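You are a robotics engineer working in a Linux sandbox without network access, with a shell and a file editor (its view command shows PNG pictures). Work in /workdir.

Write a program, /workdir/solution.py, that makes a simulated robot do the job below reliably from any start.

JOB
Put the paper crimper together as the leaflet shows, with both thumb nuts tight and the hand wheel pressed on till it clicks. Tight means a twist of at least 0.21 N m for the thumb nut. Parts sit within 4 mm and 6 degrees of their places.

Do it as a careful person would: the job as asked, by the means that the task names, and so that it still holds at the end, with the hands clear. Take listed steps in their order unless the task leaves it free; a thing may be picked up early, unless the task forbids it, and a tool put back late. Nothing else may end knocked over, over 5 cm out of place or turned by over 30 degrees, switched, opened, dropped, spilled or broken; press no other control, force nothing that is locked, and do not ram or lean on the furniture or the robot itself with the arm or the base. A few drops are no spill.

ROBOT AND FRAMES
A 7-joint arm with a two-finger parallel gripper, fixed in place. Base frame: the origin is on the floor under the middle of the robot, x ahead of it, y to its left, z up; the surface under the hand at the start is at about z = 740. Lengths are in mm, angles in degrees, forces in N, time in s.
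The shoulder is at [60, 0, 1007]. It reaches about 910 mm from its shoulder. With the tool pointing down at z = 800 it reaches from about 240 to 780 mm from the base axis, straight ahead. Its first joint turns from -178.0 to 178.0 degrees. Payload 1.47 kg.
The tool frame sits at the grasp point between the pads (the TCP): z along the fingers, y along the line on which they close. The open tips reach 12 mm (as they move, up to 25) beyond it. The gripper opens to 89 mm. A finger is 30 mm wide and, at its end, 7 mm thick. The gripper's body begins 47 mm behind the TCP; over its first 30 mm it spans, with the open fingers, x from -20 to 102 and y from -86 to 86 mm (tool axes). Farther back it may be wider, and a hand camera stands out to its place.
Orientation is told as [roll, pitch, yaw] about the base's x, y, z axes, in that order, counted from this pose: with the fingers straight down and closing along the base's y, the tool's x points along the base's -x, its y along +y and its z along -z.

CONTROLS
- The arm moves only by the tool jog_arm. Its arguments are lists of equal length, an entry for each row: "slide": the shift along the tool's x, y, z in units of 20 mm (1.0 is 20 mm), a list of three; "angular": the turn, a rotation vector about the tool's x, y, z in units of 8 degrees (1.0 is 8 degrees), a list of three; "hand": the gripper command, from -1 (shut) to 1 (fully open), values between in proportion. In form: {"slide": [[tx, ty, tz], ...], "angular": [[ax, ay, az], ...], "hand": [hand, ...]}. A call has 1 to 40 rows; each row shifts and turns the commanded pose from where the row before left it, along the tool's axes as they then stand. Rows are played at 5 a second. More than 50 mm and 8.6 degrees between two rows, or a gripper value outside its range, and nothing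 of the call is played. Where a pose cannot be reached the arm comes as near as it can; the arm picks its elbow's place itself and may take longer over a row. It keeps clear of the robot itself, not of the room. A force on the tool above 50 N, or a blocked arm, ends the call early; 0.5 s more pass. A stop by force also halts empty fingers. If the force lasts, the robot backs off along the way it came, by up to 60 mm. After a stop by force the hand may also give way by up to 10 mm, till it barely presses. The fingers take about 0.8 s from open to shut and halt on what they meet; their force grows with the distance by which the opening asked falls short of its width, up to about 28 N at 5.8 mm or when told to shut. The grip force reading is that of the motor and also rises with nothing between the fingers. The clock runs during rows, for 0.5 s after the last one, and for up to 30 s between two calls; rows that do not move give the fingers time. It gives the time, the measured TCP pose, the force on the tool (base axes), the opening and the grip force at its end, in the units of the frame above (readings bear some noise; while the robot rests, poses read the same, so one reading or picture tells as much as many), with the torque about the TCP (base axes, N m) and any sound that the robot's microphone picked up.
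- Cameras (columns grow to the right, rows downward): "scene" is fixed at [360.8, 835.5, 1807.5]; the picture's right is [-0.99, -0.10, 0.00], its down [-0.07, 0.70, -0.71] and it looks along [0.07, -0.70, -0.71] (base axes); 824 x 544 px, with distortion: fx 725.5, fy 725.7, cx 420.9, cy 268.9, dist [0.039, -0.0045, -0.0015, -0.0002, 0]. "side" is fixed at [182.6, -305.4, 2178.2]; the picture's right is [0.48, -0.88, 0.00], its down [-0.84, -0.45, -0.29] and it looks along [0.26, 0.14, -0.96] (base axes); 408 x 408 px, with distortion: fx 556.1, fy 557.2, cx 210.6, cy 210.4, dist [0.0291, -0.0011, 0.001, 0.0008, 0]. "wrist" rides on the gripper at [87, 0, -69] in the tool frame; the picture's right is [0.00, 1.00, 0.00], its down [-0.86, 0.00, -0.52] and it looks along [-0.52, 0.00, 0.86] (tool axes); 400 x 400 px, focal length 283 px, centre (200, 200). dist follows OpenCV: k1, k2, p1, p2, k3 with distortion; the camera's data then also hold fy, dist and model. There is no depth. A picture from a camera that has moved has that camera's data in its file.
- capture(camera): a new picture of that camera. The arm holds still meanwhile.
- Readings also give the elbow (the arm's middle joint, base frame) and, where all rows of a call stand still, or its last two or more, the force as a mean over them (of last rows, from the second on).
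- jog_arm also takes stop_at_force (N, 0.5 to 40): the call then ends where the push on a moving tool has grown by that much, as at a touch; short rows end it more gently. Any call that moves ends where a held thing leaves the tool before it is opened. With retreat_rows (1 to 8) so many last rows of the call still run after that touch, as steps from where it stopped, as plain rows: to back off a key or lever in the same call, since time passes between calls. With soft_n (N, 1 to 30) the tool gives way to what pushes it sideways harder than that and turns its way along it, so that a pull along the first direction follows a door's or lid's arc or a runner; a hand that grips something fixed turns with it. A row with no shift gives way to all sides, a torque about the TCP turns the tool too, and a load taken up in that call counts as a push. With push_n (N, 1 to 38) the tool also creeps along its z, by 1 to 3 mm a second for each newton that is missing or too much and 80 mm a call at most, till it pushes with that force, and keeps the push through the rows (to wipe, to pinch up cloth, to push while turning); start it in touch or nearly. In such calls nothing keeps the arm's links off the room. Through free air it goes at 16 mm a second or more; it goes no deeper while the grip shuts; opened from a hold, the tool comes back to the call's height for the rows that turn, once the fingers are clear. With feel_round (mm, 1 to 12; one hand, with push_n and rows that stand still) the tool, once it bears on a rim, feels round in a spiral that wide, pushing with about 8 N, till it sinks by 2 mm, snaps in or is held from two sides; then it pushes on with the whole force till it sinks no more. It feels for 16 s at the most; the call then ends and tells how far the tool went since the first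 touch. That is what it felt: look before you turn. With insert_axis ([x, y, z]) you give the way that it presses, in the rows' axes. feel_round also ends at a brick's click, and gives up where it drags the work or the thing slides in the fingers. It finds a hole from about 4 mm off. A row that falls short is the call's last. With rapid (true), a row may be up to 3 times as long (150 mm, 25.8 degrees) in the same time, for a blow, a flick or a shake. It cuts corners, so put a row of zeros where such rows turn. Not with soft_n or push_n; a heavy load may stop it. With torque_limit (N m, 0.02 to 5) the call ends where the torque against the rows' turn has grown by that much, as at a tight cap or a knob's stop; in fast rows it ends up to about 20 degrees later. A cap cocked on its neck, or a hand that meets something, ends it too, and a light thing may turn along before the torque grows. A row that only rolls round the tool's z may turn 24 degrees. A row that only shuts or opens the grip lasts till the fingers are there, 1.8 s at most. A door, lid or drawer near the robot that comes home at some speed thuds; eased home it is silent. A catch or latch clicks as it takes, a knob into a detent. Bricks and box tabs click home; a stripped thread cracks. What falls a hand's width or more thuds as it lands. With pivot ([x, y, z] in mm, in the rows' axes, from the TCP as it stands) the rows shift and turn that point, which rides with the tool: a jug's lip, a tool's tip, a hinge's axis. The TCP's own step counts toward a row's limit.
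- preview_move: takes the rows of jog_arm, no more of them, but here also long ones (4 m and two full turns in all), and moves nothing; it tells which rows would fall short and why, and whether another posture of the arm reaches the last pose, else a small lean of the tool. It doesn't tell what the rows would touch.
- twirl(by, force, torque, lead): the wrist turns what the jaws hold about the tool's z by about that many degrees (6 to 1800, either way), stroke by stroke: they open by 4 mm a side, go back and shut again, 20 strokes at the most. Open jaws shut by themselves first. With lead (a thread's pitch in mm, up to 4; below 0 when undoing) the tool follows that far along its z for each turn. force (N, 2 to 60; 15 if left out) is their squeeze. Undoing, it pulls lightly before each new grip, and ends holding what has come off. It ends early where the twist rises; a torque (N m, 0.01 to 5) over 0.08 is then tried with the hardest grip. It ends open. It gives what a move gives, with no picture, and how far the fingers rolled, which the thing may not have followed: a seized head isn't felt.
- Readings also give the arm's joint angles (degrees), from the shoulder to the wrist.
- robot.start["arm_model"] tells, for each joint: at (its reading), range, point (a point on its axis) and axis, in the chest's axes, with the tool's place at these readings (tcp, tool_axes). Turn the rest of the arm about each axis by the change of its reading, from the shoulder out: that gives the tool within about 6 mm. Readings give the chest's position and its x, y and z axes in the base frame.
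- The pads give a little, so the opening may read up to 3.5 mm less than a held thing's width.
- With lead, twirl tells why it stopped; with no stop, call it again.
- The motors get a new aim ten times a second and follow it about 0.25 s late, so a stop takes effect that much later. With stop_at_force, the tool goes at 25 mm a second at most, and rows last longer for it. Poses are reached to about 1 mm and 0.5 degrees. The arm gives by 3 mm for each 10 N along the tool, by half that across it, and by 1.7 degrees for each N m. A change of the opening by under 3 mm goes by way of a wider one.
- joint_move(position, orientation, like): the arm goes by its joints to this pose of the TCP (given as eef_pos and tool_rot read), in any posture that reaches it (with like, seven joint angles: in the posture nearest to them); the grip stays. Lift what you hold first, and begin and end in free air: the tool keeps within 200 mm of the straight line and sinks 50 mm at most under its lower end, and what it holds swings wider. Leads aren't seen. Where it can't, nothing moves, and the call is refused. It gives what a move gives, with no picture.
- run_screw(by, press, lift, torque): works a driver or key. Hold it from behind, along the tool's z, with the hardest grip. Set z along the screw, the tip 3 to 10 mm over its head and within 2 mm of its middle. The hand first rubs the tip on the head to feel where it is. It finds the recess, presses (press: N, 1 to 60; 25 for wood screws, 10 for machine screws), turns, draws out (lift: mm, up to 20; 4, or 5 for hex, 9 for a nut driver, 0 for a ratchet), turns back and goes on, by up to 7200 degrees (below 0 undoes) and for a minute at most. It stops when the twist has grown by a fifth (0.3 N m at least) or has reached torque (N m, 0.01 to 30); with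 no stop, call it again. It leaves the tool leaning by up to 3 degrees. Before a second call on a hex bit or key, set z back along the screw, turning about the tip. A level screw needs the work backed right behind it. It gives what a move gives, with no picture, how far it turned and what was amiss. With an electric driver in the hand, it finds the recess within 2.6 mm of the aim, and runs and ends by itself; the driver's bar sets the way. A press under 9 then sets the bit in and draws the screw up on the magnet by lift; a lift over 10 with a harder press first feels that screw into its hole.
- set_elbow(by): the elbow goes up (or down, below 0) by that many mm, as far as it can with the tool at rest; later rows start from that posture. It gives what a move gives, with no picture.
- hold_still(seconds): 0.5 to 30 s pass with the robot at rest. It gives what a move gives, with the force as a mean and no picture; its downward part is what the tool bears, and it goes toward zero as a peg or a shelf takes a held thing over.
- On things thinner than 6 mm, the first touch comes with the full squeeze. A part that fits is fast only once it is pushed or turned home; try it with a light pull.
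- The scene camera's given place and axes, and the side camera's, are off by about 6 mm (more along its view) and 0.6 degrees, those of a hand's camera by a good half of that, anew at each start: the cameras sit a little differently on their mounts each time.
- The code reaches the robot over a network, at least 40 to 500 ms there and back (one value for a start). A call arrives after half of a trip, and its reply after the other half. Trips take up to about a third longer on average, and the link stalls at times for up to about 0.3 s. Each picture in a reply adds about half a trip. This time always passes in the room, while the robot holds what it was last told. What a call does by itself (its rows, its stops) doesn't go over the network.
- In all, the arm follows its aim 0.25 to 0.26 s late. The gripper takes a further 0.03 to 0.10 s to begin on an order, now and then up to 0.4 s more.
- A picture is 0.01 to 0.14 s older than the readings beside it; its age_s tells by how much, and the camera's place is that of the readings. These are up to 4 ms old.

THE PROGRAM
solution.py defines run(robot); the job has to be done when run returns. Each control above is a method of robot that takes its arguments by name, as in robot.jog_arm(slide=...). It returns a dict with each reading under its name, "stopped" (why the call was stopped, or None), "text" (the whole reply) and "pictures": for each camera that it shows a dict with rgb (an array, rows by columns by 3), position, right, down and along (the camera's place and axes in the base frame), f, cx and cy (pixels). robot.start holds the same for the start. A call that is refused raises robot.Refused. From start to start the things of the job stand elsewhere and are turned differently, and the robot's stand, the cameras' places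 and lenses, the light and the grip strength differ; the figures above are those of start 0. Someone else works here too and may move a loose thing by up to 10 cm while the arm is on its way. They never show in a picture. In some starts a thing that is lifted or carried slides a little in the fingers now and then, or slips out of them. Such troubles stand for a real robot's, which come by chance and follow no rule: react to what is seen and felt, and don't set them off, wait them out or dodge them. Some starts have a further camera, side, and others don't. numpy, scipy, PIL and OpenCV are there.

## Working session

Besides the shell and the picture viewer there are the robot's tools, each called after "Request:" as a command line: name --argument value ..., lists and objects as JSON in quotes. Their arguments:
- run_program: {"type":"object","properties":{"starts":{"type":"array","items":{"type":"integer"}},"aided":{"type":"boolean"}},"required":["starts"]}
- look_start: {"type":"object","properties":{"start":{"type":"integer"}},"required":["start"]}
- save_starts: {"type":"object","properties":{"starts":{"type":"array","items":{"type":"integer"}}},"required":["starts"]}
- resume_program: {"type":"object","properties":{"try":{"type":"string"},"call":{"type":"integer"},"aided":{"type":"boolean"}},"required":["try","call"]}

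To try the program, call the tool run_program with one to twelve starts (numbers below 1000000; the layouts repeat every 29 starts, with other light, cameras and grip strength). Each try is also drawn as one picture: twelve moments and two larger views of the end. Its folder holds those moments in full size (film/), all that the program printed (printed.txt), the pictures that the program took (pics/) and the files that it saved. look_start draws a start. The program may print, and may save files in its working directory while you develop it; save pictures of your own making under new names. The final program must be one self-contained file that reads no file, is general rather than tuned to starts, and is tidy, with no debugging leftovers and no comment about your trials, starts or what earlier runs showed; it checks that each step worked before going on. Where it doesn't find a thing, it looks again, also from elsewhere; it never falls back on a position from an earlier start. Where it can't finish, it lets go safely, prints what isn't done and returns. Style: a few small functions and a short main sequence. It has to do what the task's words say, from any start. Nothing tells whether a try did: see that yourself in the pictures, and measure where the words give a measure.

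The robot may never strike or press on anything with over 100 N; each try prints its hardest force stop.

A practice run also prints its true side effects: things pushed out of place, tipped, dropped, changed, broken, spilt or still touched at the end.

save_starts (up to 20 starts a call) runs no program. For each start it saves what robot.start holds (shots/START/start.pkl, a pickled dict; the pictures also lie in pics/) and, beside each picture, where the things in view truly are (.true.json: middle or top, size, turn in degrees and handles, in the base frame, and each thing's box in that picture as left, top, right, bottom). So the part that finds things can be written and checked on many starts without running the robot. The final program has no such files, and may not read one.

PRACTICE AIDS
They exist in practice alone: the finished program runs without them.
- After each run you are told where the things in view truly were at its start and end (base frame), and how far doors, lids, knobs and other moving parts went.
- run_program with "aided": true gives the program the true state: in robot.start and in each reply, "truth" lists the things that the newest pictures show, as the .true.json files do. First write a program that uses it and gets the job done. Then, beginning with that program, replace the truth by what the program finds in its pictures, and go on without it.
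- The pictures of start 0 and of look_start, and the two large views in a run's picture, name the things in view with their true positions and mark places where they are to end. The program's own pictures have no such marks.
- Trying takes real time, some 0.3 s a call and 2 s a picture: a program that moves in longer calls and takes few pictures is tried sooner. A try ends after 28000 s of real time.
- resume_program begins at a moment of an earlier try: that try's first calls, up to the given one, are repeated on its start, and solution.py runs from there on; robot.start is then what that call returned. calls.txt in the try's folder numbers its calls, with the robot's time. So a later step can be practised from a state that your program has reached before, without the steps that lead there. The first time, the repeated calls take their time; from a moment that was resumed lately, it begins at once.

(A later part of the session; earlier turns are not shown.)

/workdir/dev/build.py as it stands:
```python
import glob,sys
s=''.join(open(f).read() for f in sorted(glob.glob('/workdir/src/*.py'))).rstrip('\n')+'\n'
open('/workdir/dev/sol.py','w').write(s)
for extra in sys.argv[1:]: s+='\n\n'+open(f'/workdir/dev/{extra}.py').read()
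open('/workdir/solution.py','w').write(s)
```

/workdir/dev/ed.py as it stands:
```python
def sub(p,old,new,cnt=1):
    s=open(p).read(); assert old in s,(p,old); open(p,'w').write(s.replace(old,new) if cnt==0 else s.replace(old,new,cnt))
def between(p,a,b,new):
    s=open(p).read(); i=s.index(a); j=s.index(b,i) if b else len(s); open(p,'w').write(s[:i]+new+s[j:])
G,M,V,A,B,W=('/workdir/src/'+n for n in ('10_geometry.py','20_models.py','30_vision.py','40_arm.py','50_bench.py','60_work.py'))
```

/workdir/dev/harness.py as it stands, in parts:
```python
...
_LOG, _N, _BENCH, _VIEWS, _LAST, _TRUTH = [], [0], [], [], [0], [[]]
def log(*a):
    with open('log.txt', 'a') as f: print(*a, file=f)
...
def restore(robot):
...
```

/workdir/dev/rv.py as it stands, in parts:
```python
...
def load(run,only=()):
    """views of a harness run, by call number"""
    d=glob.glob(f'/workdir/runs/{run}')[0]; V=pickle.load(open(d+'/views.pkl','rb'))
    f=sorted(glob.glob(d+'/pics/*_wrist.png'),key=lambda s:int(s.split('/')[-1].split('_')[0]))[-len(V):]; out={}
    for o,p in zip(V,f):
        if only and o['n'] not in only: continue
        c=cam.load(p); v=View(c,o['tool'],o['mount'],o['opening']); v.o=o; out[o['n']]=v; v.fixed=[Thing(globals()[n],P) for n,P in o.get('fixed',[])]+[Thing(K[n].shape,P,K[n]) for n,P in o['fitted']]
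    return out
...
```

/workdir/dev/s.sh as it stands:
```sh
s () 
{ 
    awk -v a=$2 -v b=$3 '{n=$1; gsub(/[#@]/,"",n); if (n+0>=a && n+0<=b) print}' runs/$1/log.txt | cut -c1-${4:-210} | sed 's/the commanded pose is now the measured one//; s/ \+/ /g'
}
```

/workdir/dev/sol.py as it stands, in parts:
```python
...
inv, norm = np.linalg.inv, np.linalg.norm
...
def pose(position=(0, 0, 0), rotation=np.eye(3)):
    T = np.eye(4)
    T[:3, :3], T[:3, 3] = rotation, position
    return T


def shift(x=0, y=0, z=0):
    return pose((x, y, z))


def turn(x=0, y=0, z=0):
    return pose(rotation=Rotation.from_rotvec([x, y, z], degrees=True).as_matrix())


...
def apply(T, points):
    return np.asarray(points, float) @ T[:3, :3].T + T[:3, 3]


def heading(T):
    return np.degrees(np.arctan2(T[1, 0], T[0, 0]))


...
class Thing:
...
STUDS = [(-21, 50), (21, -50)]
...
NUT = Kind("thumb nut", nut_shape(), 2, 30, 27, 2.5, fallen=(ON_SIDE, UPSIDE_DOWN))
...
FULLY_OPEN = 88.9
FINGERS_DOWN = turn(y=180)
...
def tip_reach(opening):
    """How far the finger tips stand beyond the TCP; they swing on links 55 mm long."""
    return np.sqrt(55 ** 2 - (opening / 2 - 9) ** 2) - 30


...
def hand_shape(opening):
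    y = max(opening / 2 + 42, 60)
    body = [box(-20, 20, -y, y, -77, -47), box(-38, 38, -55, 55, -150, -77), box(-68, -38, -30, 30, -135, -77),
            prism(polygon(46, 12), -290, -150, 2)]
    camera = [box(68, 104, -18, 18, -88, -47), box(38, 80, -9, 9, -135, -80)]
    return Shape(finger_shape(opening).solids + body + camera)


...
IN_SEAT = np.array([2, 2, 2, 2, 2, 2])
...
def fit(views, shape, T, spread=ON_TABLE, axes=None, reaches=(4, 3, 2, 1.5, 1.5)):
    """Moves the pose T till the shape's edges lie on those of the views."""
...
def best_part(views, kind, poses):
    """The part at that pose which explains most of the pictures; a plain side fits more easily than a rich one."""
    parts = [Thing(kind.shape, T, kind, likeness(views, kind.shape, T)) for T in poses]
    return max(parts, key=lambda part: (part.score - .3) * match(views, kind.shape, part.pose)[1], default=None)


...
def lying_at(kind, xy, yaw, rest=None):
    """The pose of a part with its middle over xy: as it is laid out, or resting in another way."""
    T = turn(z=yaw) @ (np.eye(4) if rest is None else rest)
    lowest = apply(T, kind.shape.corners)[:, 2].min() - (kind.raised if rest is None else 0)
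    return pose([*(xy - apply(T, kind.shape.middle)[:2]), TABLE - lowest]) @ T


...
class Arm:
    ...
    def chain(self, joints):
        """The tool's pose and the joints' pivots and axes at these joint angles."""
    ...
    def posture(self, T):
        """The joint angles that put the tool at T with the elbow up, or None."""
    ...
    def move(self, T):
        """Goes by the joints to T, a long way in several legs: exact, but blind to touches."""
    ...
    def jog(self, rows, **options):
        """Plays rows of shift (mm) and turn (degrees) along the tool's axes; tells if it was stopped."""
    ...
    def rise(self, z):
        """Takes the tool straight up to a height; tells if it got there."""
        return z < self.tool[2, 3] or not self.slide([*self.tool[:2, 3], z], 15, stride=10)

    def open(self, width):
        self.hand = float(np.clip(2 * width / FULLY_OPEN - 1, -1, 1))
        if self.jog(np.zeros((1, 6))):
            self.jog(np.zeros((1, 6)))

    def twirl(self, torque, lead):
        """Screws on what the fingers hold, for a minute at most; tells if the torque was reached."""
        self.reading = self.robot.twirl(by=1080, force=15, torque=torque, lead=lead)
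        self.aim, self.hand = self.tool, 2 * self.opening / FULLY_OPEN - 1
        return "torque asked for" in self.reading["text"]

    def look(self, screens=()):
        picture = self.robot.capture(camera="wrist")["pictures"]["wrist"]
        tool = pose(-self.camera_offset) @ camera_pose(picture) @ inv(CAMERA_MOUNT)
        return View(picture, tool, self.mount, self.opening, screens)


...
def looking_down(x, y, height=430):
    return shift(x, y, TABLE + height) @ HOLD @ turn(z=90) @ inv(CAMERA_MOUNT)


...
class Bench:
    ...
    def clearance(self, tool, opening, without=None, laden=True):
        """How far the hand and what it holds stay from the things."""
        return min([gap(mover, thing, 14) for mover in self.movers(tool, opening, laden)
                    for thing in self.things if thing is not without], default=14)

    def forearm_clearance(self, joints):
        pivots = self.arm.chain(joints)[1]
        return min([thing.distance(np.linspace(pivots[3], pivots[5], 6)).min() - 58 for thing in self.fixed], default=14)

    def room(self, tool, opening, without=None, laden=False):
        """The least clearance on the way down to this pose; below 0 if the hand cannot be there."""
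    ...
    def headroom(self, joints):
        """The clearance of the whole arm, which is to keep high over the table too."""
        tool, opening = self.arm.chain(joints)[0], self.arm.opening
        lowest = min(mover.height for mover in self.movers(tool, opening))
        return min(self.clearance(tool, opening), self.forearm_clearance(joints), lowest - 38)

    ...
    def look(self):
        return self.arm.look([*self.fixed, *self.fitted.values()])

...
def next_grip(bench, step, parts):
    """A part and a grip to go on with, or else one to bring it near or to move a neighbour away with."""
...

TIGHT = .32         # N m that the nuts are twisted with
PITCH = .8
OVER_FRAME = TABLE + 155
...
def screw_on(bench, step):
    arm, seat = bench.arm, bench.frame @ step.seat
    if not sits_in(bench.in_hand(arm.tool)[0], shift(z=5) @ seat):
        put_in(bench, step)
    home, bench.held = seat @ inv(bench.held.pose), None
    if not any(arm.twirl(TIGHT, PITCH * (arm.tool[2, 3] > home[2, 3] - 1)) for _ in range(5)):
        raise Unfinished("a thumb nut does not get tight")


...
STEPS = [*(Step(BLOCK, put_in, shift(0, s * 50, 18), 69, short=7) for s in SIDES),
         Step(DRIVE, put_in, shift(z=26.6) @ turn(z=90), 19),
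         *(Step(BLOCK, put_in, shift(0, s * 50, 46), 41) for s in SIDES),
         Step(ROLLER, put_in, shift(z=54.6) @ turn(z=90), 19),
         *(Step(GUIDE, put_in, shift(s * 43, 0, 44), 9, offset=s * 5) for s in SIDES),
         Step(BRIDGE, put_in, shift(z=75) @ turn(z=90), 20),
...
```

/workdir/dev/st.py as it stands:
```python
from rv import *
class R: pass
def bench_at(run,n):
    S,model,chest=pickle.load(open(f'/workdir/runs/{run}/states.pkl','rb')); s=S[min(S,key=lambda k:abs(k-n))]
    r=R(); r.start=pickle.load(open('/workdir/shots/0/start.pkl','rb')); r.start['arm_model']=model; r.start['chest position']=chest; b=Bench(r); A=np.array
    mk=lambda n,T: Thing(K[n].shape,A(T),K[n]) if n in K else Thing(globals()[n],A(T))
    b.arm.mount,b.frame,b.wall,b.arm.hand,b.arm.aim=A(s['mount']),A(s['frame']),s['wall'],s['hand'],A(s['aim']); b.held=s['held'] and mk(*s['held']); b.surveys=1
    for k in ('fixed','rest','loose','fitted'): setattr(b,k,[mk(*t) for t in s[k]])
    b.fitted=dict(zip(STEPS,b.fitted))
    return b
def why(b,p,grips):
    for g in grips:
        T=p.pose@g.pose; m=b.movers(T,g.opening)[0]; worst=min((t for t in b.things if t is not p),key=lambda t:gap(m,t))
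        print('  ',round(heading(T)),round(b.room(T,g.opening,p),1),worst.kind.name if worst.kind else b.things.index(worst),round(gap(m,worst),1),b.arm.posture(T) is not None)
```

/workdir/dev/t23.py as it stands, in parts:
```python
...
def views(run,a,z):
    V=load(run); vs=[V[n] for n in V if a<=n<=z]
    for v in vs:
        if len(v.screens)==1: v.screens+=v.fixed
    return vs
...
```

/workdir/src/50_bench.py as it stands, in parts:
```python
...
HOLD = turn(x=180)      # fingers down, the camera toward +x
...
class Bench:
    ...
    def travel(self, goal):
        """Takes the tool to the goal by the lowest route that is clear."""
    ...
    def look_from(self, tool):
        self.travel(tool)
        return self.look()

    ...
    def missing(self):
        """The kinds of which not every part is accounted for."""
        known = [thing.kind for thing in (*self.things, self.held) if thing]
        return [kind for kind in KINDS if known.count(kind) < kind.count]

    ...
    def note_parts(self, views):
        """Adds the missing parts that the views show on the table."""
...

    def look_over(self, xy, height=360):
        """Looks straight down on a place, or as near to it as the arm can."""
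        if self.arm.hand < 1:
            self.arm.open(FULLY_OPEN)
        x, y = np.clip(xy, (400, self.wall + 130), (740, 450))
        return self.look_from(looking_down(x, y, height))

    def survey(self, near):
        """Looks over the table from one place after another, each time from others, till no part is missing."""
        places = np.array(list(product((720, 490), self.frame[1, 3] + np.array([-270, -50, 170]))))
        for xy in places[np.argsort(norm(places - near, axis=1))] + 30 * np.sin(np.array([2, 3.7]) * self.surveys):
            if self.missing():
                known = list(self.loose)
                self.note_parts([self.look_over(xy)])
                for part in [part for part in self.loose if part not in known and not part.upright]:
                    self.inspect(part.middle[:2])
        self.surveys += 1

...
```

```bash
cd /workdir; python dev/sum.py 020 | cut -c1-200 | awk '!s[$0]++' | head -70; tail -32 runs/020_start253/log.txt | cut -c1-230 | tr -s ' '
```

```text
253(L21) t624 fitted 10 setdowns 1 Stopped: the arm has no clear way.
Not fitted: thumb nut, hand wheel.
      @291  the fingers missed the thumb nut
254(L22) t913 fitted 12 setdowns 3 The paper crimper is put together.
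255(L23) t1024 fitted 12 setdowns 5 The paper crimper is put together.
      @81  the drive roller has slid in the fingers
      @176  the bearing block has slid in the fingers
256(L24) t897 fitted 12 setdowns 1 The paper crimper is put together.
      @35  the bearing block does not go in
      @50 find_stray STRAY bearing block spot [ 1. 54. 42.] -> up 1.00 s0.86 TRUE err [0.3 0.9 0.6] tilt 0
257(L25) t871 fitted 12 setdowns 3 The paper crimper is put together.
      @27  the fingers missed the bearing block
258(L26) t885 fitted 12 setdowns 2 The paper crimper is put together.
      @45  the bearing block is no longer there
      #147 feel
      #286 feel
260(L28) t970 fitted 12 setdowns 5 The paper crimper is put together.
      @99  the bearing block has slid in the fingers
      @189  the top roller has slid in the fingers
#285 t591 joint err [-0.1 -0. -2.2] -> [748.2, -503.7, 824.1] [0.0, 43.6, 145.6] F[0.2, -0.6, 0.0] w40.1 
 @286 recheck True thumb nut [ 751.8 -505.6 740. 0. 0. 32.3] up 1 TRUE err [ 0.2 -0.4 -0.6] tilt 0
#287 t594 joint err [ 0.1 0.2 -0.3] -> [748.0, -503.3, 811.0] [0.0, 43.8, 152.3] F[0.0, -0.3, 0.2] w40.1 
#288 t597 jog_a 10x[-26.7 -0. 27.7] w41 {'stop_at_force': 5} -> [748.3, -503.8, 771.7] [0.0, 43.8, 152.3] F[0.4, 0.9, 1.0] w40.1 
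#289 t598 joint err [ 0.4 -0.2 0.4] -> [748.3, -503.7, 771.7] [0.0, 43.8, 152.3] F[0.2, -0.8, 1.0] w40.1 
#290 t599 jog_a 1x[0. 0. 0.] w0 -> [748.3, -503.7, 771.7] [0.0, 43.8, 152.3] F[0.0, 0.6, -0.2] w0.0 
#291 t600 jog_a 1x[0. 0. 0.] w41 -> [748.3, -503.7, 771.7] [0.0, 43.8, 152.3] F[0.0, -0.5, -0.4] w39.9 
 @291 !!!!! SETBACK the fingers missed the thumb nut
#292 t606 jog_a 13x[ 86.3 -0. -88.7] w41 {'stop_at_force': 15} -> [747.7, -504.3, 894.9] [0.0, 43.9, 152.3] F[0.2, -0.6, 0.0] w39.9 
#293 t607 jog_a 1x[0. 0. 0.] w89 -> [747.7, -504.2, 894.8] [0.0, 43.9, 152.3] F[-0.5, 0.7, -0.5] w88.8 
 @293 !!!!! SETBACK the arm has no clear way
#294 t609 jog_a 1x[-0.2 0.7 -0.2] w89 {'stop_at_force': 15} -> [746.5, -504.7, 894.8] [0.0, 43.9, 152.3] F[-0.8, -0.5, 0.6] w88.8 
 @294 !!!!! SETBACK the arm has no clear way
#295 t610 jog_a 1x[-0.6 1. -0.6] w89 {'stop_at_force': 15} -> [745.9, -505.1, 895.0] [0.0, 43.9, 152.3] F[-0.4, 0.1, -0.7] w88.8 
 @295 !!!!! SETBACK the arm has no clear way
#296 t611 jog_a 1x[-0.2 0.6 -0.2] w89 {'stop_at_force': 15} -> [746.2, -505.2, 893.7] [0.0, 43.9, 152.3] F[1.7, -0.4, 0.4] w88.8 
 @296 !!!!! SETBACK the arm has no clear way
#297 t612 jog_a 1x[ 0.2 -0.1 0.2] w89 {'stop_at_force': 15} -> [746.1, -505.2, 894.0] [0.0, 43.9, 152.3] F[-0.3, 0.4, 0.1] w88.8 
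 @297 !!!!! SETBACK the arm has no clear way
#298 t614 jog_a 1x[-0.1 0. -0.1] w89 {'stop_at_force': 15} -> [746.1, -505.2, 893.9] [0.0, 43.9, 152.3] F[-0.4, 0.2, 0.6] w88.8 
 @298 !!!!! SETBACK the arm has no clear way
#299 t615 jog_a 1x[ 0. -0. 0.] w89 {'stop_at_force': 15} -> [746.2, -505.2, 893.9] [0.0, 43.9, 152.3] F[0.5, -0.8, 0.1] w88.8 
 @299 !!!!! SETBACK the arm has no clear way
#300 t616 jog_a 1x[ 0.1 -0. 0.1] w89 {'stop_at_force': 15} -> [745.9, -504.9, 895.2] [0.0, 43.9, 152.3] F[0.4, -0.4, -0.5] w88.8 
 @300 !!!!! SETBACK the arm has no clear way
 @300 !!!!! SETBACK the arm has no clear way
 @300 !!!!! SETBACK the arm has no clear way
 @300 !!!!! SETBACK the arm has no clear way
 @300 !!!!! SETBACK the arm has no clear way
 @300 !!!!! SETBACK the arm has no clear way
#301 t622 joint err [-0.5 -0.9 -0. ] -> [696.7, -206.5, 1080.4] [-2.3, 37.2, 165.3] F[0.3, 0.2, 0.4] w88.8 
#302 t624 joint err [-0.3 -0.4 -0. ] -> [461.1, -0.4, 1066.0] [0.1, 31.3, -179.8] F[0.4, 0.3, -0.1] w88.8 
```

```bash
cd /workdir && . dev/s.sh; s 020_start256 24 62 170 | grep -v "note_parts\|joint err.*w88"; echo; s 020_start258 142 149 170;  s 020_start258 281 288 170; cd dev; cat > t26.py <<'E'
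from st import *
b=bench_at('020_start253',294); print('wall',b.wall)
T=pose([746.5,-504.7,894.8],Rotation.from_euler('xyz',[0,43.9,152.3],degrees=True).as_matrix())@FINGERS_DOWN
j=b.arm.posture(T); print(j); b.arm.reading=dict(b.arm.reading,**{'eef_pos':[746.5,-504.7,894.8],'tool_rot':[0,43.9,152.3],'joint angles':j,'gripper_width':88.8})
print('head',b.headroom(j),b.clearance(T,88.8),b.forearm_clearance(j))
G=looking_down(*np.clip((746,-504),(400,b.wall+130),(740,450)),360); g=b.arm.posture(G); print(G[:3,3],g, g is not None and b.headroom(g))
n=Thing(NUT.shape,lying_at(NUT,np.array([817,-482]),0),NUT); b.loose=[p for p in b.loose if p.kind is not NUT]+[n]
r=next_grip(b,STEPS[10],[n])[1]; print(r and (n.pose@r.pose, b.room(n.pose@r.pose,r.opening,n)))
E
python t26.py
```

```text
#24 t48 jog_a 10x[ 0. 0. 38.5] w32 {'stop_at_force': 5} -> [416.7, 129.9, 781.0] [0.1, 0.1, -178.4] F[-0.1, -0.5, 0.5] w31.6 
#25 t50 joint err [-0.1 -0.3 0.8] -> [416.5, 129.6, 779.8] [0.1, 0.1, -178.5] F[-0.4, 0.2, 0.1] w31.6 
#26 t51 jog_a 1x[0. 0. 0.] w0 -> [416.7, 129.7, 779.3] [0.1, 0.1, -178.4] F[0.0, 0.3, -0.7] w18.4 
 @27 note_hold True bearing block [-0.56 -0.14 25.3 ] s0.68 TRUE [ 0.6 -0.9 24.5] tilt 0
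 @27 fetch ----- holds bearing block
#28 t54 jog_a 6x[ 0.1 0.2 -55.3] w0 {'stop_at_force': 15} -> [416.2, 129.7, 834.5] [0.1, 0.2, -178.5] F[0.3, 0.6, -1.4] w18.4 
#29 t56 joint err [ 0.1 0.1 -0.2] -> [618.4, -10.3, 907.1] [0.0, 0.1, -180.0] F[-0.5, 0.9, -1.9] w18.4 
 @30 check_hold [-0.56 -0.14 25.3 ] TRUE [ 0.5 -0.6 24.6] tilt 0
#31 t58 joint err [ 0.3 -0.6 0.7] -> [618.6, -11.0, 875.0] [0.0, 0.2, -180.0] F[0.0, 0.9, -0.5] w18.4 
#32 t59 joint err [ 0.1 -0.4 0.2] -> [618.4, -10.8, 868.5] [0.0, 0.1, -180.0] F[-0.9, 0.4, -0.8] w18.4 
 @33 check_hold [-0.56 -0.14 25.3 ] TRUE [ 0.2 -0.3 24.5] tilt 0
#34 t60 joint err [ 0.4 -0.7 -0. ] -> [618.7, -11.1, 863.3] [0.0, 0.1, -180.0] F[0.0, -0.4, -0.2] w18.4 
#35 t64 jog_a 16x[ 0. -0. 60.5] w0 {'stop_at_force': 6} -> [618.3, -10.0, 822.4] [0.0, 0.1, -180.0] F[-0.9, 0.5, -0.2] w12.0 stopped in row 13: the force on the tool ch
 @35 !!!!! SETBACK the bearing block does not go in
#36 t66 jog_a 1x[0. 0. 0.] w21 -> [618.2, -10.9, 822.4] [0.0, 0.1, 180.0] F[0.5, -0.9, -0.7] w21.0 
#37 t70 jog_a 8x[ 0. 0.9 -72.6] w21 {'stop_at_force': 15} -> [618.4, -10.9, 895.3] [0.0, 0.2, 180.0] F[-1.0, 0.1, 0.2] w21.0 
#38 t71 jog_a 1x[0. 0. 0.] w89 -> [618.5, -10.9, 895.5] [0.0, 0.1, 180.0] F[0.4, 0.4, 0.5] w88.7 
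 @50 find_stray STRAY bearing block spot [ 1. 54. 42.] -> [-0. 49. 31.] up 1.00 s0.86 TRUE err [0.3 0.9 0.6] tilt 0
 @50 sits_in False bearing block [ 81.51 59.46 -18. -0. -0. 46.81] s0.95
 @50 sits_in False bearing block [ 77.78 143.94 -18. -0. -0. 137.14] s0.88
 @50 sits_in False bearing block [143.3 207.87 -18. -0. -0. 157.18] s0.84
 @50 sits_in True bearing block [ 0.1 -0.72 -0.55 -0.12 -0.45 -0.09] s0.86
 @50 carry_out ===== True bearing block
 @50 choose_grip bearing block [699.2 49.2 740. -0. 0. 46.8] of 4 -> (array([ 699.2, 49.2, 779. , 0. , -0. , -133.2]), 18, 13.2)
#51 t123 jog_a 1x[0. 0. 0.] w32 -> [662.6, 23.0, 910.4] [0.2, -0.1, -143.0] F[-0.4, 0.2, -0.1] w31.7 
#52 t124 joint err [-0. 0.2 0.6] -> [699.2, 49.4, 834.6] [0.0, -0.3, -133.3] F[-0.7, -0.1, -0.3] w31.7 
 @53 recheck True bearing block [699.1 49.1 740. -0. 0. 47.1] up 1 TRUE err [-0.1 -0.1 -0. ] tilt 0
#54 t127 joint err [ 0.3 -0.9 0.6] -> [699.4, 48.2, 819.6] [0.1, -0.1, -132.9] F[-0.2, -0.6, 0.3] w31.7 
#55 t130 jog_a 10x[ 0. -0. 38.5] w32 {'stop_at_force': 5} -> [699.8, 48.0, 780.1] [0.1, -0.2, -132.9] F[-0.2, -1.0, 0.1] w31.7 
#56 t131 joint err [-0.2 0.6 -0.2] -> [698.9, 49.7, 778.8] [0.1, -0.2, -132.9] F[-0.2, -0.1, -0.1] w31.7 
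#57 t132 jog_a 1x[0. 0. 0.] w0 -> [699.1, 49.6, 779.0] [0.1, -0.2, -132.9] F[0.0, -0.4, 0.4] w18.2 
 @58 note_hold True bearing block [ 0.66 -0.05 25. ] s0.67 TRUE [ 0.7 -0.7 25.2] tilt 0
 @58 fetch ----- holds bearing block
#59 t136 jog_a 6x[ 0.4 -0.4 -55. ] w0 {'stop_at_force': 15} -> [698.5, 48.7, 835.3] [0.1, -0.1, -132.9] F[-0.4, 0.2, -1.6] w18.2 
#60 t137 joint err [-0.7 0.2 -0.3] -> [697.8, 48.9, 906.7] [0.1, -0.2, -132.9] F[0.4, 0.3, -1.0] w18.2 
#61 t139 joint err [-0.1 0.1 0.3] -> [617.0, -110.2, 907.3] [0.1, -0.2, -179.9] F[0.0, -0.1, -0.9] w18.2 
 @62 check_hold [ 0.66 -0.05 25. ] TRUE [ 1. -1. 25.2] tilt 0

#142 t222 joint err [ 0.2 -0.1 0.6] -> [618.8, -10.2, 868.9] [0.0, 0.0, -179.7] F[-0.8, -0.9, -1.5] w18.3 
 @143 check_hold [-0.53 -0.28 25.3 ] TRUE [ 1.3 -0.2 25.5] tilt 0
#144 t223 joint err [ 0.2 -0.2 -0.4] -> [618.8, -10.3, 862.9] [0.0, -0.1, -179.7] F[-0.2, 0.6, -0.7] w18.3 
#145 t224 jog_a 10x[-0. -0. 39.5] w0 {'stop_at_force': 6} -> [618.7, -10.3, 862.8] [0.0, 0.0, -179.8] F[-0.6, -0.1, 0.5] w18.3 stopped in row 3: the force on the tool c
#146 t225 jog_a 1x[ 0. -0. -3.] w0 {'stop_at_force': 15} -> [619.0, -9.8, 866.2] [0.0, 0.0, -179.7] F[0.0, -0.3, 0.9] w18.3 
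#147 t229 jog_a 3x[0. 0. 0.] w0 {'push_n': 8, 'feel_round': 4} -> [617.8, -10.1, 825.3] [0.1, -0.1, 179.8] F[-0.8, 0.3, 0.4] w18.3 the tool went since the first touch: [-
#148 t230 jog_a 1x[0. 0. 0.] w27 -> [617.8, -10.1, 825.2] [0.1, -0.1, 179.8] F[0.3, 0.2, 0.5] w26.9 
#149 t233 jog_a 7x[ -0.1 0.1 -69.7] w27 {'stop_at_force': 15} -> [618.1, -10.3, 895.6] [0.1, -0.1, 179.9] F[-1.1, -0.4, -0.4] w26.9 
#281 t423 joint err [-0.3 0.4 -0.5] -> [598.2, 90.5, 875.7] [-0.1, 0.2, -179.9] F[0.2, -0.9, -0.5] w25.5 
 @282 check_hold [-1.58 -0.08 19.6 ] TRUE [ 0.5 -0.5 18.5] tilt 1
#283 t424 joint err [-0.4 0.2 2.1] -> [598.1, 90.3, 873.3] [-0.1, 0.2, -179.9] F[-2.1, 0.2, 3.6] w25.5 
#284 t424 jog_a 2x[-0. -0. 4.5] w0 {'stop_at_force': 6} -> [597.9, 90.2, 872.9] [-0.1, 0.2, -179.9] F[-4.5, -0.3, 8.4] w25.5 
#285 t426 jog_a 1x[-0.6 -0.1 -9.2] w0 {'stop_at_force': 15} -> [597.4, 90.0, 876.8] [-0.1, 0.2, -179.9] F[0.9, 0.4, 0.0] w25.5 
#286 t443 jog_a 3x[0. 0. 0.] w0 {'push_n': 8, 'feel_round': 4} -> [596.4, 89.9, 866.3] [-0.2, 1.5, -179.9] F[-2.1, 0.1, 8.6] w25.5 the tool went since the first touch: [-
#287 t505 twirl {'by': 1080, 'force': 15, 'torque': 0.32, 'lead': 0.8} -> [597.0, 90.5, 864.4] [-0.8, -1.2, -0.3] F[-0.3, 0.2, -0.1] w38.5 fingers rolled: 1080.0 strokes:
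#288 t564 twirl {'by': 1080, 'force': 15, 'torque': 0.32, 'lead': 0.8} -> [597.2, 89.7, 861.8] [-0.7, -0.4, -0.8] F[0.0, -0.9, -0.5] w38.5 fingers rolled: 900.0 strokes: 
wall -597.1335460919146
[-36.84  62.7    0.    51.77  16.47  22.85 -21.85]
head 14 14 121.07058153914573
[ 701.41 -467.13  996.05] None False
None
```

```bash
cd /workdir/dev; cat > t27.py <<'E'
from st import *
b=bench_at('020_start253',294); a=b.arm
S,model,chest=pickle.load(open('/workdir/runs/020_start253/states.pkl','rb')); print(np.array(model['range']).T, chest, a.pivots[0])
for j4 in (33,28,24,20,15):
  out=[]
  for j6 in (8,3,0,-5,-10,15,25):
    for j2 in np.arange(60,110,.1):
        j=np.array([0,j2,0,j4,0,j6,180]); T=a.chain(j)[0]; tip=apply(T,[0,0,tip_reach(27)])
        if tip[2]<752: break
    h=Thing(hand_shape(27),T)
    out.append(f'j6={j6}: r{norm(tip[:2]-a.pivots[0,:2]):.0f} lean{np.degrees(np.arccos(-T[2,2])):.0f} low{h.height:.0f}')
  print(j4,out)
E
python t27.py
```

```text
[[-175. -116. -175.   -3. -175.  -95. -175.]
 [ 175.  118.  175.  181.  175.  178.  175.]] [0.2, 0.1, 1007.2] [  60.2    0.1 1007.2]
33 ['j6=8: r889 lean52 low-26', 'j6=3: r892 lean55 low-33', 'j6=0: r892 lean57 low-38', 'j6=-5: r892 lean61 low-44', 'j6=-10: r890 lean64 low-51', 'j6=15: r884 lean47 low-15', 'j6=25: r870 lean39 low1']
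28 ['j6=8: r893 lean53 low-29', 'j6=3: r894 lean57 low-36', 'j6=0: r894 lean59 low-40', 'j6=-5: r893 lean62 low-48', 'j6=-10: r891 lean66 low-54', 'j6=15: r888 lean48 low-18', 'j6=25: r876 lean41 low-2']
24 ['j6=8: r894 lean55 low-31', 'j6=3: r895 lean58 low-38', 'j6=0: r895 lean60 low-42', 'j6=-5: r893 lean64 low-50', 'j6=-10: r890 lean67 low-56', 'j6=15: r890 lean50 low-21', 'j6=25: r879 lean42 low-6']
20 ['j6=8: r895 lean56 low-34', 'j6=3: r895 lean59 low-42', 'j6=0: r894 lean61 low-46', 'j6=-5: r892 lean65 low-52', 'j6=-10: r888 lean68 low-59', 'j6=15: r891 lean51 low-24', 'j6=25: r881 lean44 low-9']
15 ['j6=8: r893 lean57 low-38', 'j6=3: r893 lean61 low-45', 'j6=0: r892 lean63 low-48', 'j6=-5: r889 lean66 low-56', 'j6=-10: r885 lean70 low-62', 'j6=15: r891 lean52 low-28', 'j6=25: r883 lean45 low-12']
```

```bash
cd /workdir/dev; cat > t28.py <<'E'
from st import *
b=bench_at('020_start253',294); a=b.arm
for h in (260,360):
  for y in (-520,-450,-300,0,300,450):
    ok=[x for x in range(300,900,10) if a.posture(looking_down(x,y,h)) is not None]
    print(h,y,min(ok),max(ok),round(np.hypot(max(ok),y)),len(ok)*10-10==max(ok)-min(ok))
E
python t28.py; cd ..; for r in runs/020_start*; do python - <<E
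import pickle
S,m,c=pickle.load(open('$r/states.pkl','rb')); print(c, m['point'][0], round(S[max(S)]['wall']))
E
done
```

```text
260 -520 300 710 880 True
260 -450 300 770 892 True
260 -300 300 860 911 True
260 0 430 890 890 False
260 300 300 870 920 True
260 450 300 770 892 True
360 -520 300 680 856 True
360 -450 300 750 875 True
360 -300 300 840 892 True
360 0 300 890 890 True
360 300 300 850 901 True
360 450 300 750 875 True
[0.2, 0.1, 1007.2] [60.0, 0.0, 0.0] -597
[-0.1, 0.1, 1007.0] [60.0, 0.0, 0.0] -542
[-0.0, -0.1, 1006.9] [60.0, 0.0, 0.0] -443
[-0.0, 0.2, 1007.0] [60.0, 0.0, 0.0] -493
[0.0, -0.0, 1007.1] [60.0, 0.0, 0.0] -297
[0.0, 0.0, 1007.1] [60.0, 0.0, 0.0] -396
[-0.0, 0.0, 1007.1] [60.0, 0.0, 0.0] -546
```

```bash
cd /workdir/dev; cat > t28.py <<'E'
from st import *
b=bench_at('020_start253',294); a=b.arm
for h in (260,360):
  for y in (-200,-100,-30,0,30,100):
    print(h,y,''.join('.' if a.posture(looking_down(x,y,h)) is not None else 'X' for x in range(380,800,10)), a.posture(looking_down(450,y,h)))
E
python t28.py
```

```text
260 -200 .......................................... [-31.62 -18.45   0.   156.91  48.75  21.14 -74.55]
260 -100 XX........................................ [-14.2  -29.52   0.   168.56  34.85  12.83 -46.39]
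260 -30 XXXXX....XXXXXXXXXXXXXXXXXXXXX............ [ -3.79 -33.97   0.   173.49  11.84   9.58 -14.93]
260 0 XXXXX...XXXXXXXXXXXXXXXXXXXXXX............ [ -0.03 -34.48   0.   174.05   0.08   9.28  -0.11]
260 30 XXXXX....XXXXXXXXXXXXXXXXXXXXX............ [  3.73 -33.98   0.   173.5  -11.69   9.57  14.72]
260 100 XX........................................ [ 14.12 -29.55   0.   168.6  -34.75  12.8   46.22]
360 -200 .......................................... [-36.25 -30.67   0.   150.08  29.49  38.4  -56.01]
360 -100 .......................................... [-19.75 -43.3    0.   159.65  17.61  35.3  -31.62]
360 -30 .......................................... [ -6.14 -48.08   0.   162.9    5.63  34.31  -9.91]
360 0 .......................................... [ -0.05 -48.6    0.   163.24   0.04  34.21  -0.07]
360 30 .......................................... [  6.04 -48.1    0.   162.91  -5.55  34.3    9.77]
360 100 .......................................... [ 19.66 -43.34   0.   159.68 -17.55  35.29  31.49]
```

```bash
cd /workdir && python - <<'E'
import sys; sys.path.insert(0,'dev')
from ed import *
between(B,"    def look_over(self, xy, height=360):","    def survey(self, near):",'''    def look_over(self, xy, height=360):
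        """Looks straight down on a place, or from as near to that as the arm can."""
        if self.arm.hand < 1:
            self.arm.open(FULLY_OPEN)
        xy = np.clip(xy, (400, self.wall + 130), (740, 450))
        tools = [looking_down(*xy * share, height + z) for share, z in product((1, .95, .9, .8), (0, 30, 60, 100))]
        return self.look_from(next((tool for tool in tools if self.arm.posture(tool) is not None), tools[0]))

''')
sub(B,"""            if self.missing():
                known = list(self.loose)
                self.note_parts([self.look_over(xy)])
                for part""","""            known = list(self.loose)
            with suppress(Setback):
                if self.missing():
                    self.note_parts([self.look_over(xy)])
                for part""")
E
sed -n '/def survey/,/self.surveys += 1/p' src/50_bench.py; cat dev/resume.py; tail -3 runs/020_start256/calls.txt | cut -c1-200; grep -c . runs/020_start256/calls.txt; grep twirl runs/020_start256/log.txt | cut -c1-420 | tr -s ' ' | tail -3
cat > dev/e_nut.py <<'E'
def experiment(robot):
    b = restore(robot); arm = b.arm; b.fitted = {s: t for s, t in b.fitted.items() if s.kind is not NUT}
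    for stud, first in zip(STUDS, (1, -1)):
        view = b.look_from(b.frame @ turn(z=np.copysign(90, stud[1])) @ shift(70, 0, 170) @ HOLD)
        seat = b.frame @ shift(*stud, 95)
        nut = best_part([view], NUT, [fit([view], NUT.shape, seat @ turn(z=y), IN_SEAT * [1, 1, 1, 1, 1, 8]) for y in (0, 10, 20)])
        tool = seat @ turn(z=heading(inv(seat) @ nut.pose)) @ shift(0, 0, 3.5 + tip_reach(27)) @ HOLD
        arm.open(42); b.travel(shift(z=40) @ tool); arm.move(tool); arm.open(0); arm.jog(np.zeros((3, 6)))
        out = []
        if first > 0:
            for k in range(12):
                arm.jog([[0, 0, 0, 0, 0, 1], [0] * 6, [0] * 6]); out.append((round(heading(inv(tool) @ arm.tool), 1), arm.reading['wrist_torque'][2]))
                if abs(out[-1][1]) > .26: break
            print('tighten', out); out = []
        for k in range(26):
            arm.jog([[0, 0, 0, 0, 0, -1.5], [0] * 6, [0] * 6]); out.append((round(heading(inv(tool) @ arm.tool)), arm.reading['wrist_torque'][2]))
        print('undo', out, arm.opening)
        arm.open(42); arm.rise(OVER_FRAME)
E
```

```text
    def survey(self, near):
        """Looks over the table from one place after another, each time from others, till no part is missing."""
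        places = np.array(list(product((720, 490), self.frame[1, 3] + np.array([-270, -50, 170]))))
        for xy in places[np.argsort(norm(places - near, axis=1))] + 30 * np.sin(np.array([2, 3.7]) * self.surveys):
            known = list(self.loose)
            with suppress(Setback):
                if self.missing():
                    self.note_parts([self.look_over(xy)])
                for part in [part for part in self.loose if part not in known and not part.upright]:
                    self.inspect(part.middle[:2])
        self.surveys += 1
"""resume.py RUN CALL EXPERIMENT: builds solution.py = sol + experiment + harness + state"""
import sys,pickle,subprocess
run,n,exp=sys.argv[1],int(sys.argv[2]),sys.argv[3]
subprocess.run(['python','/workdir/dev/build.py',exp,'harness'])
S,model,chest=pickle.load(open(f'/workdir/runs/{run}/states.pkl','rb'))
open('/workdir/solution.py','a').write(f'\n_STATE={S[n]!r}\n_MODEL={model!r}\n_CHEST={chest!r}\n_N[0]={n}\n')
345 893.7 s capture
346 894.9 s jog_arm
347 897.4 s joint_move
347
#302 t742 twirl {'by': 1080, 'force': 15, 'torque': 0.32, 'lead': 0.8} -> [638.4, -110.2, 865.8] [-0.1, -0.4, -0.4] F[0.0, 0.3, -0.9] w39.9 fingers rolled: 1080.0 strokes: 7 [0.03, -0.02, 0.02]
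#303 t804 twirl {'by': 1080, 'force': 15, 'torque': 0.32, 'lead': 0.8} -> [639.4, -111.0, 863.2] [0.2, -0.2, -20.1] F[0.2, 0.5, -0.2] w39.4 fingers rolled: 920.0 strokes: 6 [0.01, 0.0, -0.01]
#304 t836 twirl {'by': 1080, 'force': 15, 'torque': 0.32, 'lead': 0.8} -> [638.6, -110.0, 862.3] [-0.3, 0.1, 140.7] F[-0.4, 0.6, 0.4] w40.2 fingers rolled: 183.0 strokes: 4 stopped: the twist at the wrist rose to the torque asked for [0.02, -0.02, -0.01]
```

```bash
cd /workdir && python dev/resume.py 020_start256 347 e_nut && python -c "import solution"
```

```text
(no output)
```

Request:
resume_program --try "020_start256" --call 347 --aided true

```text
start 256: the program ran to its end; ended at 998 s after 72 calls; force stops 0; side effects: none; picture: runs/021_start256/film.png
truly, at the start (base frame, mm): bearing block middle [699.0, 49.0, 754.0], turned 137.0 degrees; bearing block middle [417.0, 131.0, 754.0], turned -88.0 degrees; bearing block middle [696.0, 134.0, 754.0], turned 47.0 degrees; bearing block middle [762.0, 198.0, 754.0], turned 67.0 degrees; drive roller middle [527.0, 141.0, 761.0], turned 174.0 degrees; top roller middle [591.0, 144.0, 761.0], turned 174.0 degrees; paper guide middle [718.0, -188.0, 748.0], turned 77.0 degrees; paper guide middle [494.0, -205.0, 748.0], turned 152.0 degrees; bridge plate middle [555.0, -353.0, 750.0], turned -54.0 degrees; thumb nut middle [635.0, -193.0, 747.0], turned 17.0 degrees; thumb nut middle [458.0, -62.0, 747.0], turned 26.0 degrees; hand wheel middle [672.0, -363.0, 758.0], turned 78.0 degrees; black straw middle [473.0, 313.0, 745.0], turned -91.0 degrees; black straw middle [520.0, 321.0, 745.0], turned -88.0 degrees; blue straw middle [567.0, 315.0, 745.0], turned -91.0 degrees; roller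 rest middle [559.0, 148.0, 751.0], turned -96.0 degrees
truly, at the end (base frame, mm): bearing block middle [618.0, -110.0, 772.0], turned 90.0 degrees; bearing block middle [618.0, -9.0, 772.0], turned -90.0 degrees; bearing block middle [618.0, -9.0, 800.0], turned 90.0 degrees; bearing block middle [618.0, -110.0, 800.0], turned 90.0 degrees; drive roller middle [618.0, -68.0, 780.0], turned 180.0 degrees; top roller middle [618.0, -60.0, 808.0], turned 0.0 degrees; paper guide middle [575.0, -60.0, 792.0], turned 90.0 degrees; paper guide middle [661.0, -60.0, 792.0], turned 90.0 degrees; bridge plate middle [618.0, -60.0, 825.0], turned -90.0 degrees; thumb nut middle [639.0, -110.0, 842.0], turned 16.0 degrees; thumb nut middle [597.0, -10.0, 842.0], turned 19.0 degrees; hand wheel middle [618.0, -142.0, 778.0], turned 86.0 degrees; leaflet middle [882.0, -60.0, 873.0], turned -90.0 degrees; roller rest middle [559.0, 147.0, 751.0], turned -96.0 degrees; teal straw middle [614.0, 311.0, 745.0], turned -90.0 degrees
tighten [(0.2, 0.35)]
undo [(0, 0.03), (-2, 0.13), (-3, 0.1), (-5, 0.08), (-6, 0.0), (-8, -0.11), (-9, -0.3), (-11, -0.33), (-12, -0.14), (-13, -0.23), (-15, -0.17), (-17, -0.12), (-18, -0.12), (-20, -0.27), (-21, -0.21), (-23, -0.19), (-24, -0.06), (-26, -0.16), (-27, -0.17), (-29, -0.1), (-30, -0.05), (-32, -0.01), (-34, -0.03), (-35, -0.07), (-36, -0.04), (-38, -0.05)] 25.9
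undo [(-1, 0.12), (-3, 0.17), (-4, -0.07), (-6, -0.09), (-7, -0.18), (-8, -0.28), (-10, -0.15), (-11, -0.25), (-13, -0.17), (-15, -0.24), (-16, -0.05), (-18, -0.1), (-19, -0.09), (-21, -0.06), (-22, -0.11), (-24, -0.06), (-25, -0.08), (-27, -0.03), (-28, -0.13), (-30, -0.12), (-31, -0.04), (-33, -0.03), (-34, 0.0), (-36, -0.03), (-37, -0.04), (-39, -0.02)] 26.1
```

```bash
cd /workdir && cat > dev/e_nut.py <<'E'
def experiment(robot):
    b = restore(robot); arm = b.arm; b.fitted = {s: t for s, t in b.fitted.items() if s.kind is not NUT}
    for stud, top in zip(STUDS, (.5, .9)):
        view = b.look_from(b.frame @ turn(z=np.copysign(90, stud[1])) @ shift(70, 0, 170) @ HOLD)
        seat = b.frame @ shift(*stud, 95)
        def angle():
            arm.look(); t = min((t for t in _TRUTH[0] if t['name'] == 'thumb nut'), key=lambda t: norm(t['centre'] - seat[:3, 3])); return t.get('turn', t.get('turned', t.get('yaw'))) 
        a0 = angle(); log(_TRUTH[0][0], [t for t in _TRUTH[0] if t['name'] == 'thumb nut'])
        nut = best_part([view], NUT, [fit([view], NUT.shape, seat @ turn(z=y), IN_SEAT * [1, 1, 1, 1, 1, 8]) for y in (0, 10, 20)])
        tool = seat @ turn(z=heading(inv(seat) @ nut.pose)) @ shift(0, 0, 3.5 + tip_reach(27)) @ HOLD
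        arm.open(42); b.travel(shift(z=40) @ tool); arm.move(tool); arm.open(0); arm.jog(np.zeros((3, 6)))
        out = [('start', a0, angle())]
        for k in range(16):
            arm.jog([[0, 0, 0, 0, 0, 1 if k < 8 else 4], [0] * 6, [0] * 6]); text = arm.reading['text']
            tq = np.mean([arm.reading['wrist_torque'][2]] + [robot.hold_still(seconds=.5)['wrist_torque'][2] for _ in range(2)])
            out.append((round(heading(inv(tool) @ arm.tool)), round(tq, 2), angle(), *(['HEARD'] * ('heard' in text))))
            if abs(tq) > top: break
        print(out)
        arm.open(42); arm.rise(OVER_FRAME)
E
python dev/resume.py 020_start256 347 e_nut && python -c "import solution"; python - <<'E'
import pickle
V=pickle.load(open('/workdir/runs/021_start256/views.pkl','rb')); print([t for t in V[-1]['truth'] if 'nut' in t['name']][0])
E
```

```text
{'name': 'thumb nut', 'centre': [639.0, -110.0, 842.0], 'size': [28.0, 28.0, 15.0], 'yaw': -14.0, 'tilt': 0, 'foot_top_z': [835.0, 850.0]}
```

Request:
resume_program --try "020_start256" --call 347 --aided true

```text
start 256: the program ran to its end; ended at 1069 s after 150 calls; force stops 0; side effects: none; picture: runs/022_start256/film.png
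truly, at the start (base frame, mm): bearing block middle [699.0, 49.0, 754.0], turned 137.0 degrees; bearing block middle [417.0, 131.0, 754.0], turned -88.0 degrees; bearing block middle [696.0, 134.0, 754.0], turned 47.0 degrees; bearing block middle [762.0, 198.0, 754.0], turned 67.0 degrees; drive roller middle [527.0, 141.0, 761.0], turned 174.0 degrees; top roller middle [591.0, 144.0, 761.0], turned 174.0 degrees; paper guide middle [718.0, -188.0, 748.0], turned 77.0 degrees; paper guide middle [494.0, -205.0, 748.0], turned 152.0 degrees; bridge plate middle [555.0, -353.0, 750.0], turned -54.0 degrees; thumb nut middle [635.0, -193.0, 747.0], turned 17.0 degrees; thumb nut middle [458.0, -62.0, 747.0], turned 26.0 degrees; hand wheel middle [672.0, -363.0, 758.0], turned 78.0 degrees; black straw middle [473.0, 313.0, 745.0], turned -91.0 degrees; black straw middle [520.0, 321.0, 745.0], turned -88.0 degrees; blue straw middle [567.0, 315.0, 745.0], turned -91.0 degrees; roller rest middle [559.0, 148.0, 751.0], turned -96.0 degrees
truly, at the end (base frame, mm): bearing block middle [618.0, -110.0, 772.0], turned 90.0 degrees; bearing block middle [618.0, -9.0, 772.0], turned -90.0 degrees; bearing block middle [618.0, -9.0, 800.0], turned 90.0 degrees; bearing block middle [618.0, -110.0, 800.0], turned 90.0 degrees; drive roller middle [618.0, -68.0, 780.0], turned 180.0 degrees; top roller middle [618.0, -60.0, 808.0], turned 0.0 degrees; paper guide middle [575.0, -60.0, 792.0], turned 90.0 degrees; paper guide middle [661.0, -60.0, 792.0], turned 90.0 degrees; bridge plate middle [618.0, -60.0, 825.0], turned -90.0 degrees; thumb nut middle [639.0, -110.0, 842.0], turned -19.0 degrees; thumb nut middle [597.0, -10.0, 842.0], turned -13.0 degrees;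 hand wheel middle [618.0, -142.0, 778.0], turned 86.0 degrees; leaflet middle [882.0, -60.0, 873.0], turned -90.0 degrees; roller rest middle [559.0, 147.0, 751.0], turned -96.0 degrees; teal straw middle [614.0, 311.0, 745.0], turned -90.0 degrees
[('start', -9.0, -10.0), (0, 0.19, -10.0), (2, 0.22, -11.0), (2, 0.16, -11.0), (4, 0.16, -12.0), (4, 0.15, -12.0), (6, 0.23, -13.0), (6, 0.22, -13.0), (8, 0.13, -14.0), (12, 0.09, -14.0), (16, 0.01, -14.0), (20, 0.11, -14.0), (24, 0.09, -15.0), (28, -0.01, -14.0), (32, -0.07, -14.0), (36, -0.05, -14.0), (40, -0.11, -14.0)]
[('start', -14.0, -14.0), (0, 0.19, -15.0), (2, 0.23, -16.0), (2, 0.18, -17.0), (4, 0.15, -17.0), (4, 0.14, -18.0), (5, 0.22, -19.0), (6, 0.18, -19.0), (8, 0.14, -20.0), (11, 0.18, -20.0), (15, 0.1, -20.0), (19, 0.12, -21.0), (24, 0.02, -21.0), (28, -0.02, -21.0), (32, -0.07, -20.0), (36, -0.05, -20.0), (40, -0.2, -20.0)]
```

```bash
cd /workdir && cat > dev/e_nut.py <<'E'
def experiment(robot):
    b = restore(robot); arm = b.arm; b.fitted = {s: t for s, t in b.fitted.items() if s.kind is not NUT}
    for stud, tqs in zip(STUDS, ((.15, .21, .25, .32, .32, .4, .5, .6, .8, 1., 1.3), (.21, .32, .45, .45, .45))):
        view = b.look_from(b.frame @ turn(z=np.copysign(90, stud[1])) @ shift(70, 0, 170) @ HOLD)
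        seat = b.frame @ shift(*stud, 95)
        def angle():
            arm.look(); t = min((t for t in _TRUTH[0] if t['name'] == 'thumb nut'), key=lambda t: norm(t['centre'] - seat[:3, 3])); return t['yaw']
        nut = best_part([view], NUT, [fit([view], NUT.shape, seat @ turn(z=y), IN_SEAT * [1, 1, 1, 1, 1, 8]) for y in (0, 10, 20)])
        tool = seat @ turn(z=heading(inv(seat) @ nut.pose)) @ shift(0, 0, 3.5 + tip_reach(27)) @ HOLD
        arm.open(42); b.travel(shift(z=40) @ tool); arm.move(tool)
        out = [('start', angle())]
        for tq in tqs:
            r = arm.reading = robot.twirl(by=360, force=15, torque=tq); text = r['text']
            out.append((tq, r.get('fingers rolled'), angle(), 'T' if 'torque asked' in text else text[text.find('stopped'):][:60], *([text[text.find('heard'):][:20]] * ('heard' in text))))
        print(out); arm.aim = arm.tool
        arm.open(42); arm.rise(OVER_FRAME)
    for stud in STUDS[1:]:
        tool = b.frame @ shift(*stud, 95 + 3.5 + tip_reach(27)) @ turn(z=heading(inv(b.frame) @ arm.tool)) @ HOLD; arm.move(tool); out = []
        for k in range(8):
            r = arm.reading = robot.twirl(by=-10, force=60, torque=2); out.append((r.get('fingers rolled'), angle()))
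        print(out); arm.aim = arm.tool; arm.open(42); arm.rise(OVER_FRAME)
E
python - <<'E'
s=open('/workdir/dev/e_nut.py').read(); s=s[:s.index("    for stud in STUDS[1:]:")]; open('/workdir/dev/e_nut.py','w').write(s)
E
python dev/resume.py 020_start256 347 e_nut && python -c "import solution"
```

```text
(no output)
```

Request:
resume_program --try "020_start256" --call 347 --aided true

```text
start 256: the program ran to its end; ended at 1243 s after 48 calls; force stops 0; side effects: none; picture: runs/023_start256/film.png
truly, at the start (base frame, mm): bearing block middle [699.0, 49.0, 754.0], turned 137.0 degrees; bearing block middle [417.0, 131.0, 754.0], turned -88.0 degrees; bearing block middle [696.0, 134.0, 754.0], turned 47.0 degrees; bearing block middle [762.0, 198.0, 754.0], turned 67.0 degrees; drive roller middle [527.0, 141.0, 761.0], turned 174.0 degrees; top roller middle [591.0, 144.0, 761.0], turned 174.0 degrees; paper guide middle [718.0, -188.0, 748.0], turned 77.0 degrees; paper guide middle [494.0, -205.0, 748.0], turned 152.0 degrees; bridge plate middle [555.0, -353.0, 750.0], turned -54.0 degrees; thumb nut middle [635.0, -193.0, 747.0], turned 17.0 degrees; thumb nut middle [458.0, -62.0, 747.0], turned 26.0 degrees; hand wheel middle [672.0, -363.0, 758.0], turned 78.0 degrees; black straw middle [473.0, 313.0, 745.0], turned -91.0 degrees; black straw middle [520.0, 321.0, 745.0], turned -88.0 degrees; blue straw middle [567.0, 315.0, 745.0], turned -91.0 degrees; roller rest middle [559.0, 148.0, 751.0], turned -96.0 degrees
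truly, at the end (base frame, mm): bearing block middle [618.0, -110.0, 772.0], turned 90.0 degrees; bearing block middle [618.0, -9.0, 772.0], turned -90.0 degrees; bearing block middle [618.0, -9.0, 800.0], turned 90.0 degrees; bearing block middle [618.0, -110.0, 800.0], turned 90.0 degrees; drive roller middle [618.0, -68.0, 780.0], turned 180.0 degrees; top roller middle [618.0, -60.0, 808.0], turned 0.0 degrees; paper guide middle [575.0, -60.0, 792.0], turned 90.0 degrees; paper guide middle [661.0, -60.0, 792.0], turned 90.0 degrees; bridge plate middle [618.0, -60.0, 825.0], turned -90.0 degrees; thumb nut middle [639.0, -110.0, 842.0], turned -31.0 degrees; thumb nut middle [597.0, -10.0, 842.0], turned -28.0 degrees; hand wheel middle [618.0, -142.0, 778.0], turned 86.0 degrees; leaflet middle [882.0, -60.0, 873.0], turned -90.0 degrees; roller rest middle [559.0, 147.0, 751.0], turned -96.0 degrees; teal straw middle [614.0, 311.0, 745.0], turned -90.0 degrees
[('start', -9.0), (0.15, 54.0, -14.0, 'T'), (0.21, 1.0, -15.0, 'T'), (0.25, 1.0, -16.0, 'T'), (0.32, 1.0, -18.0, 'T'), (0.32, 1.0, -20.0, 'T'), (0.4, 1.0, -22.0, 'T'), (0.5, 360.0, -24.0, '3'), (0.6, 360.0, -25.0, '4'), (0.8, 360.0, -26.0, '4'), (1.0, 209.0, -27.0, 'stopped: it turns too hard, or the strokes slip, at about 0.'), (1.3, 360.0, -28.0, '4')]
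[('start', -14.0), (0.21, 2.0, -16.0, 'T'), (0.32, 55.0, -24.0, 'T'), (0.45, 1.0, -27.0, 'T'), (0.45, 193.0, -30.0, 'T'), (0.45, 190.0, -31.0, 'T')]
```

```bash
cd /workdir && python - <<'E'
import sys; sys.path.insert(0,'dev')
from ed import *
sub(W,"TIGHT = .32         # N m that the nuts are twisted with\n","TWISTS = 4 * [.32] + 2 * [.26]      # N m for a nut, call by call; less at last, should the pads slip on it\n")
sub(W,"arm.twirl(TIGHT, PITCH * (arm.tool[2, 3] > home[2, 3] - 1)) for _ in range(5))","arm.twirl(torque, PITCH * (arm.tool[2, 3] > home[2, 3] - 1)) for torque in TWISTS)")
E
python dev/build.py harness && python -c "import solution" && cp -r src v/src_024
```

```text
(no output)
```

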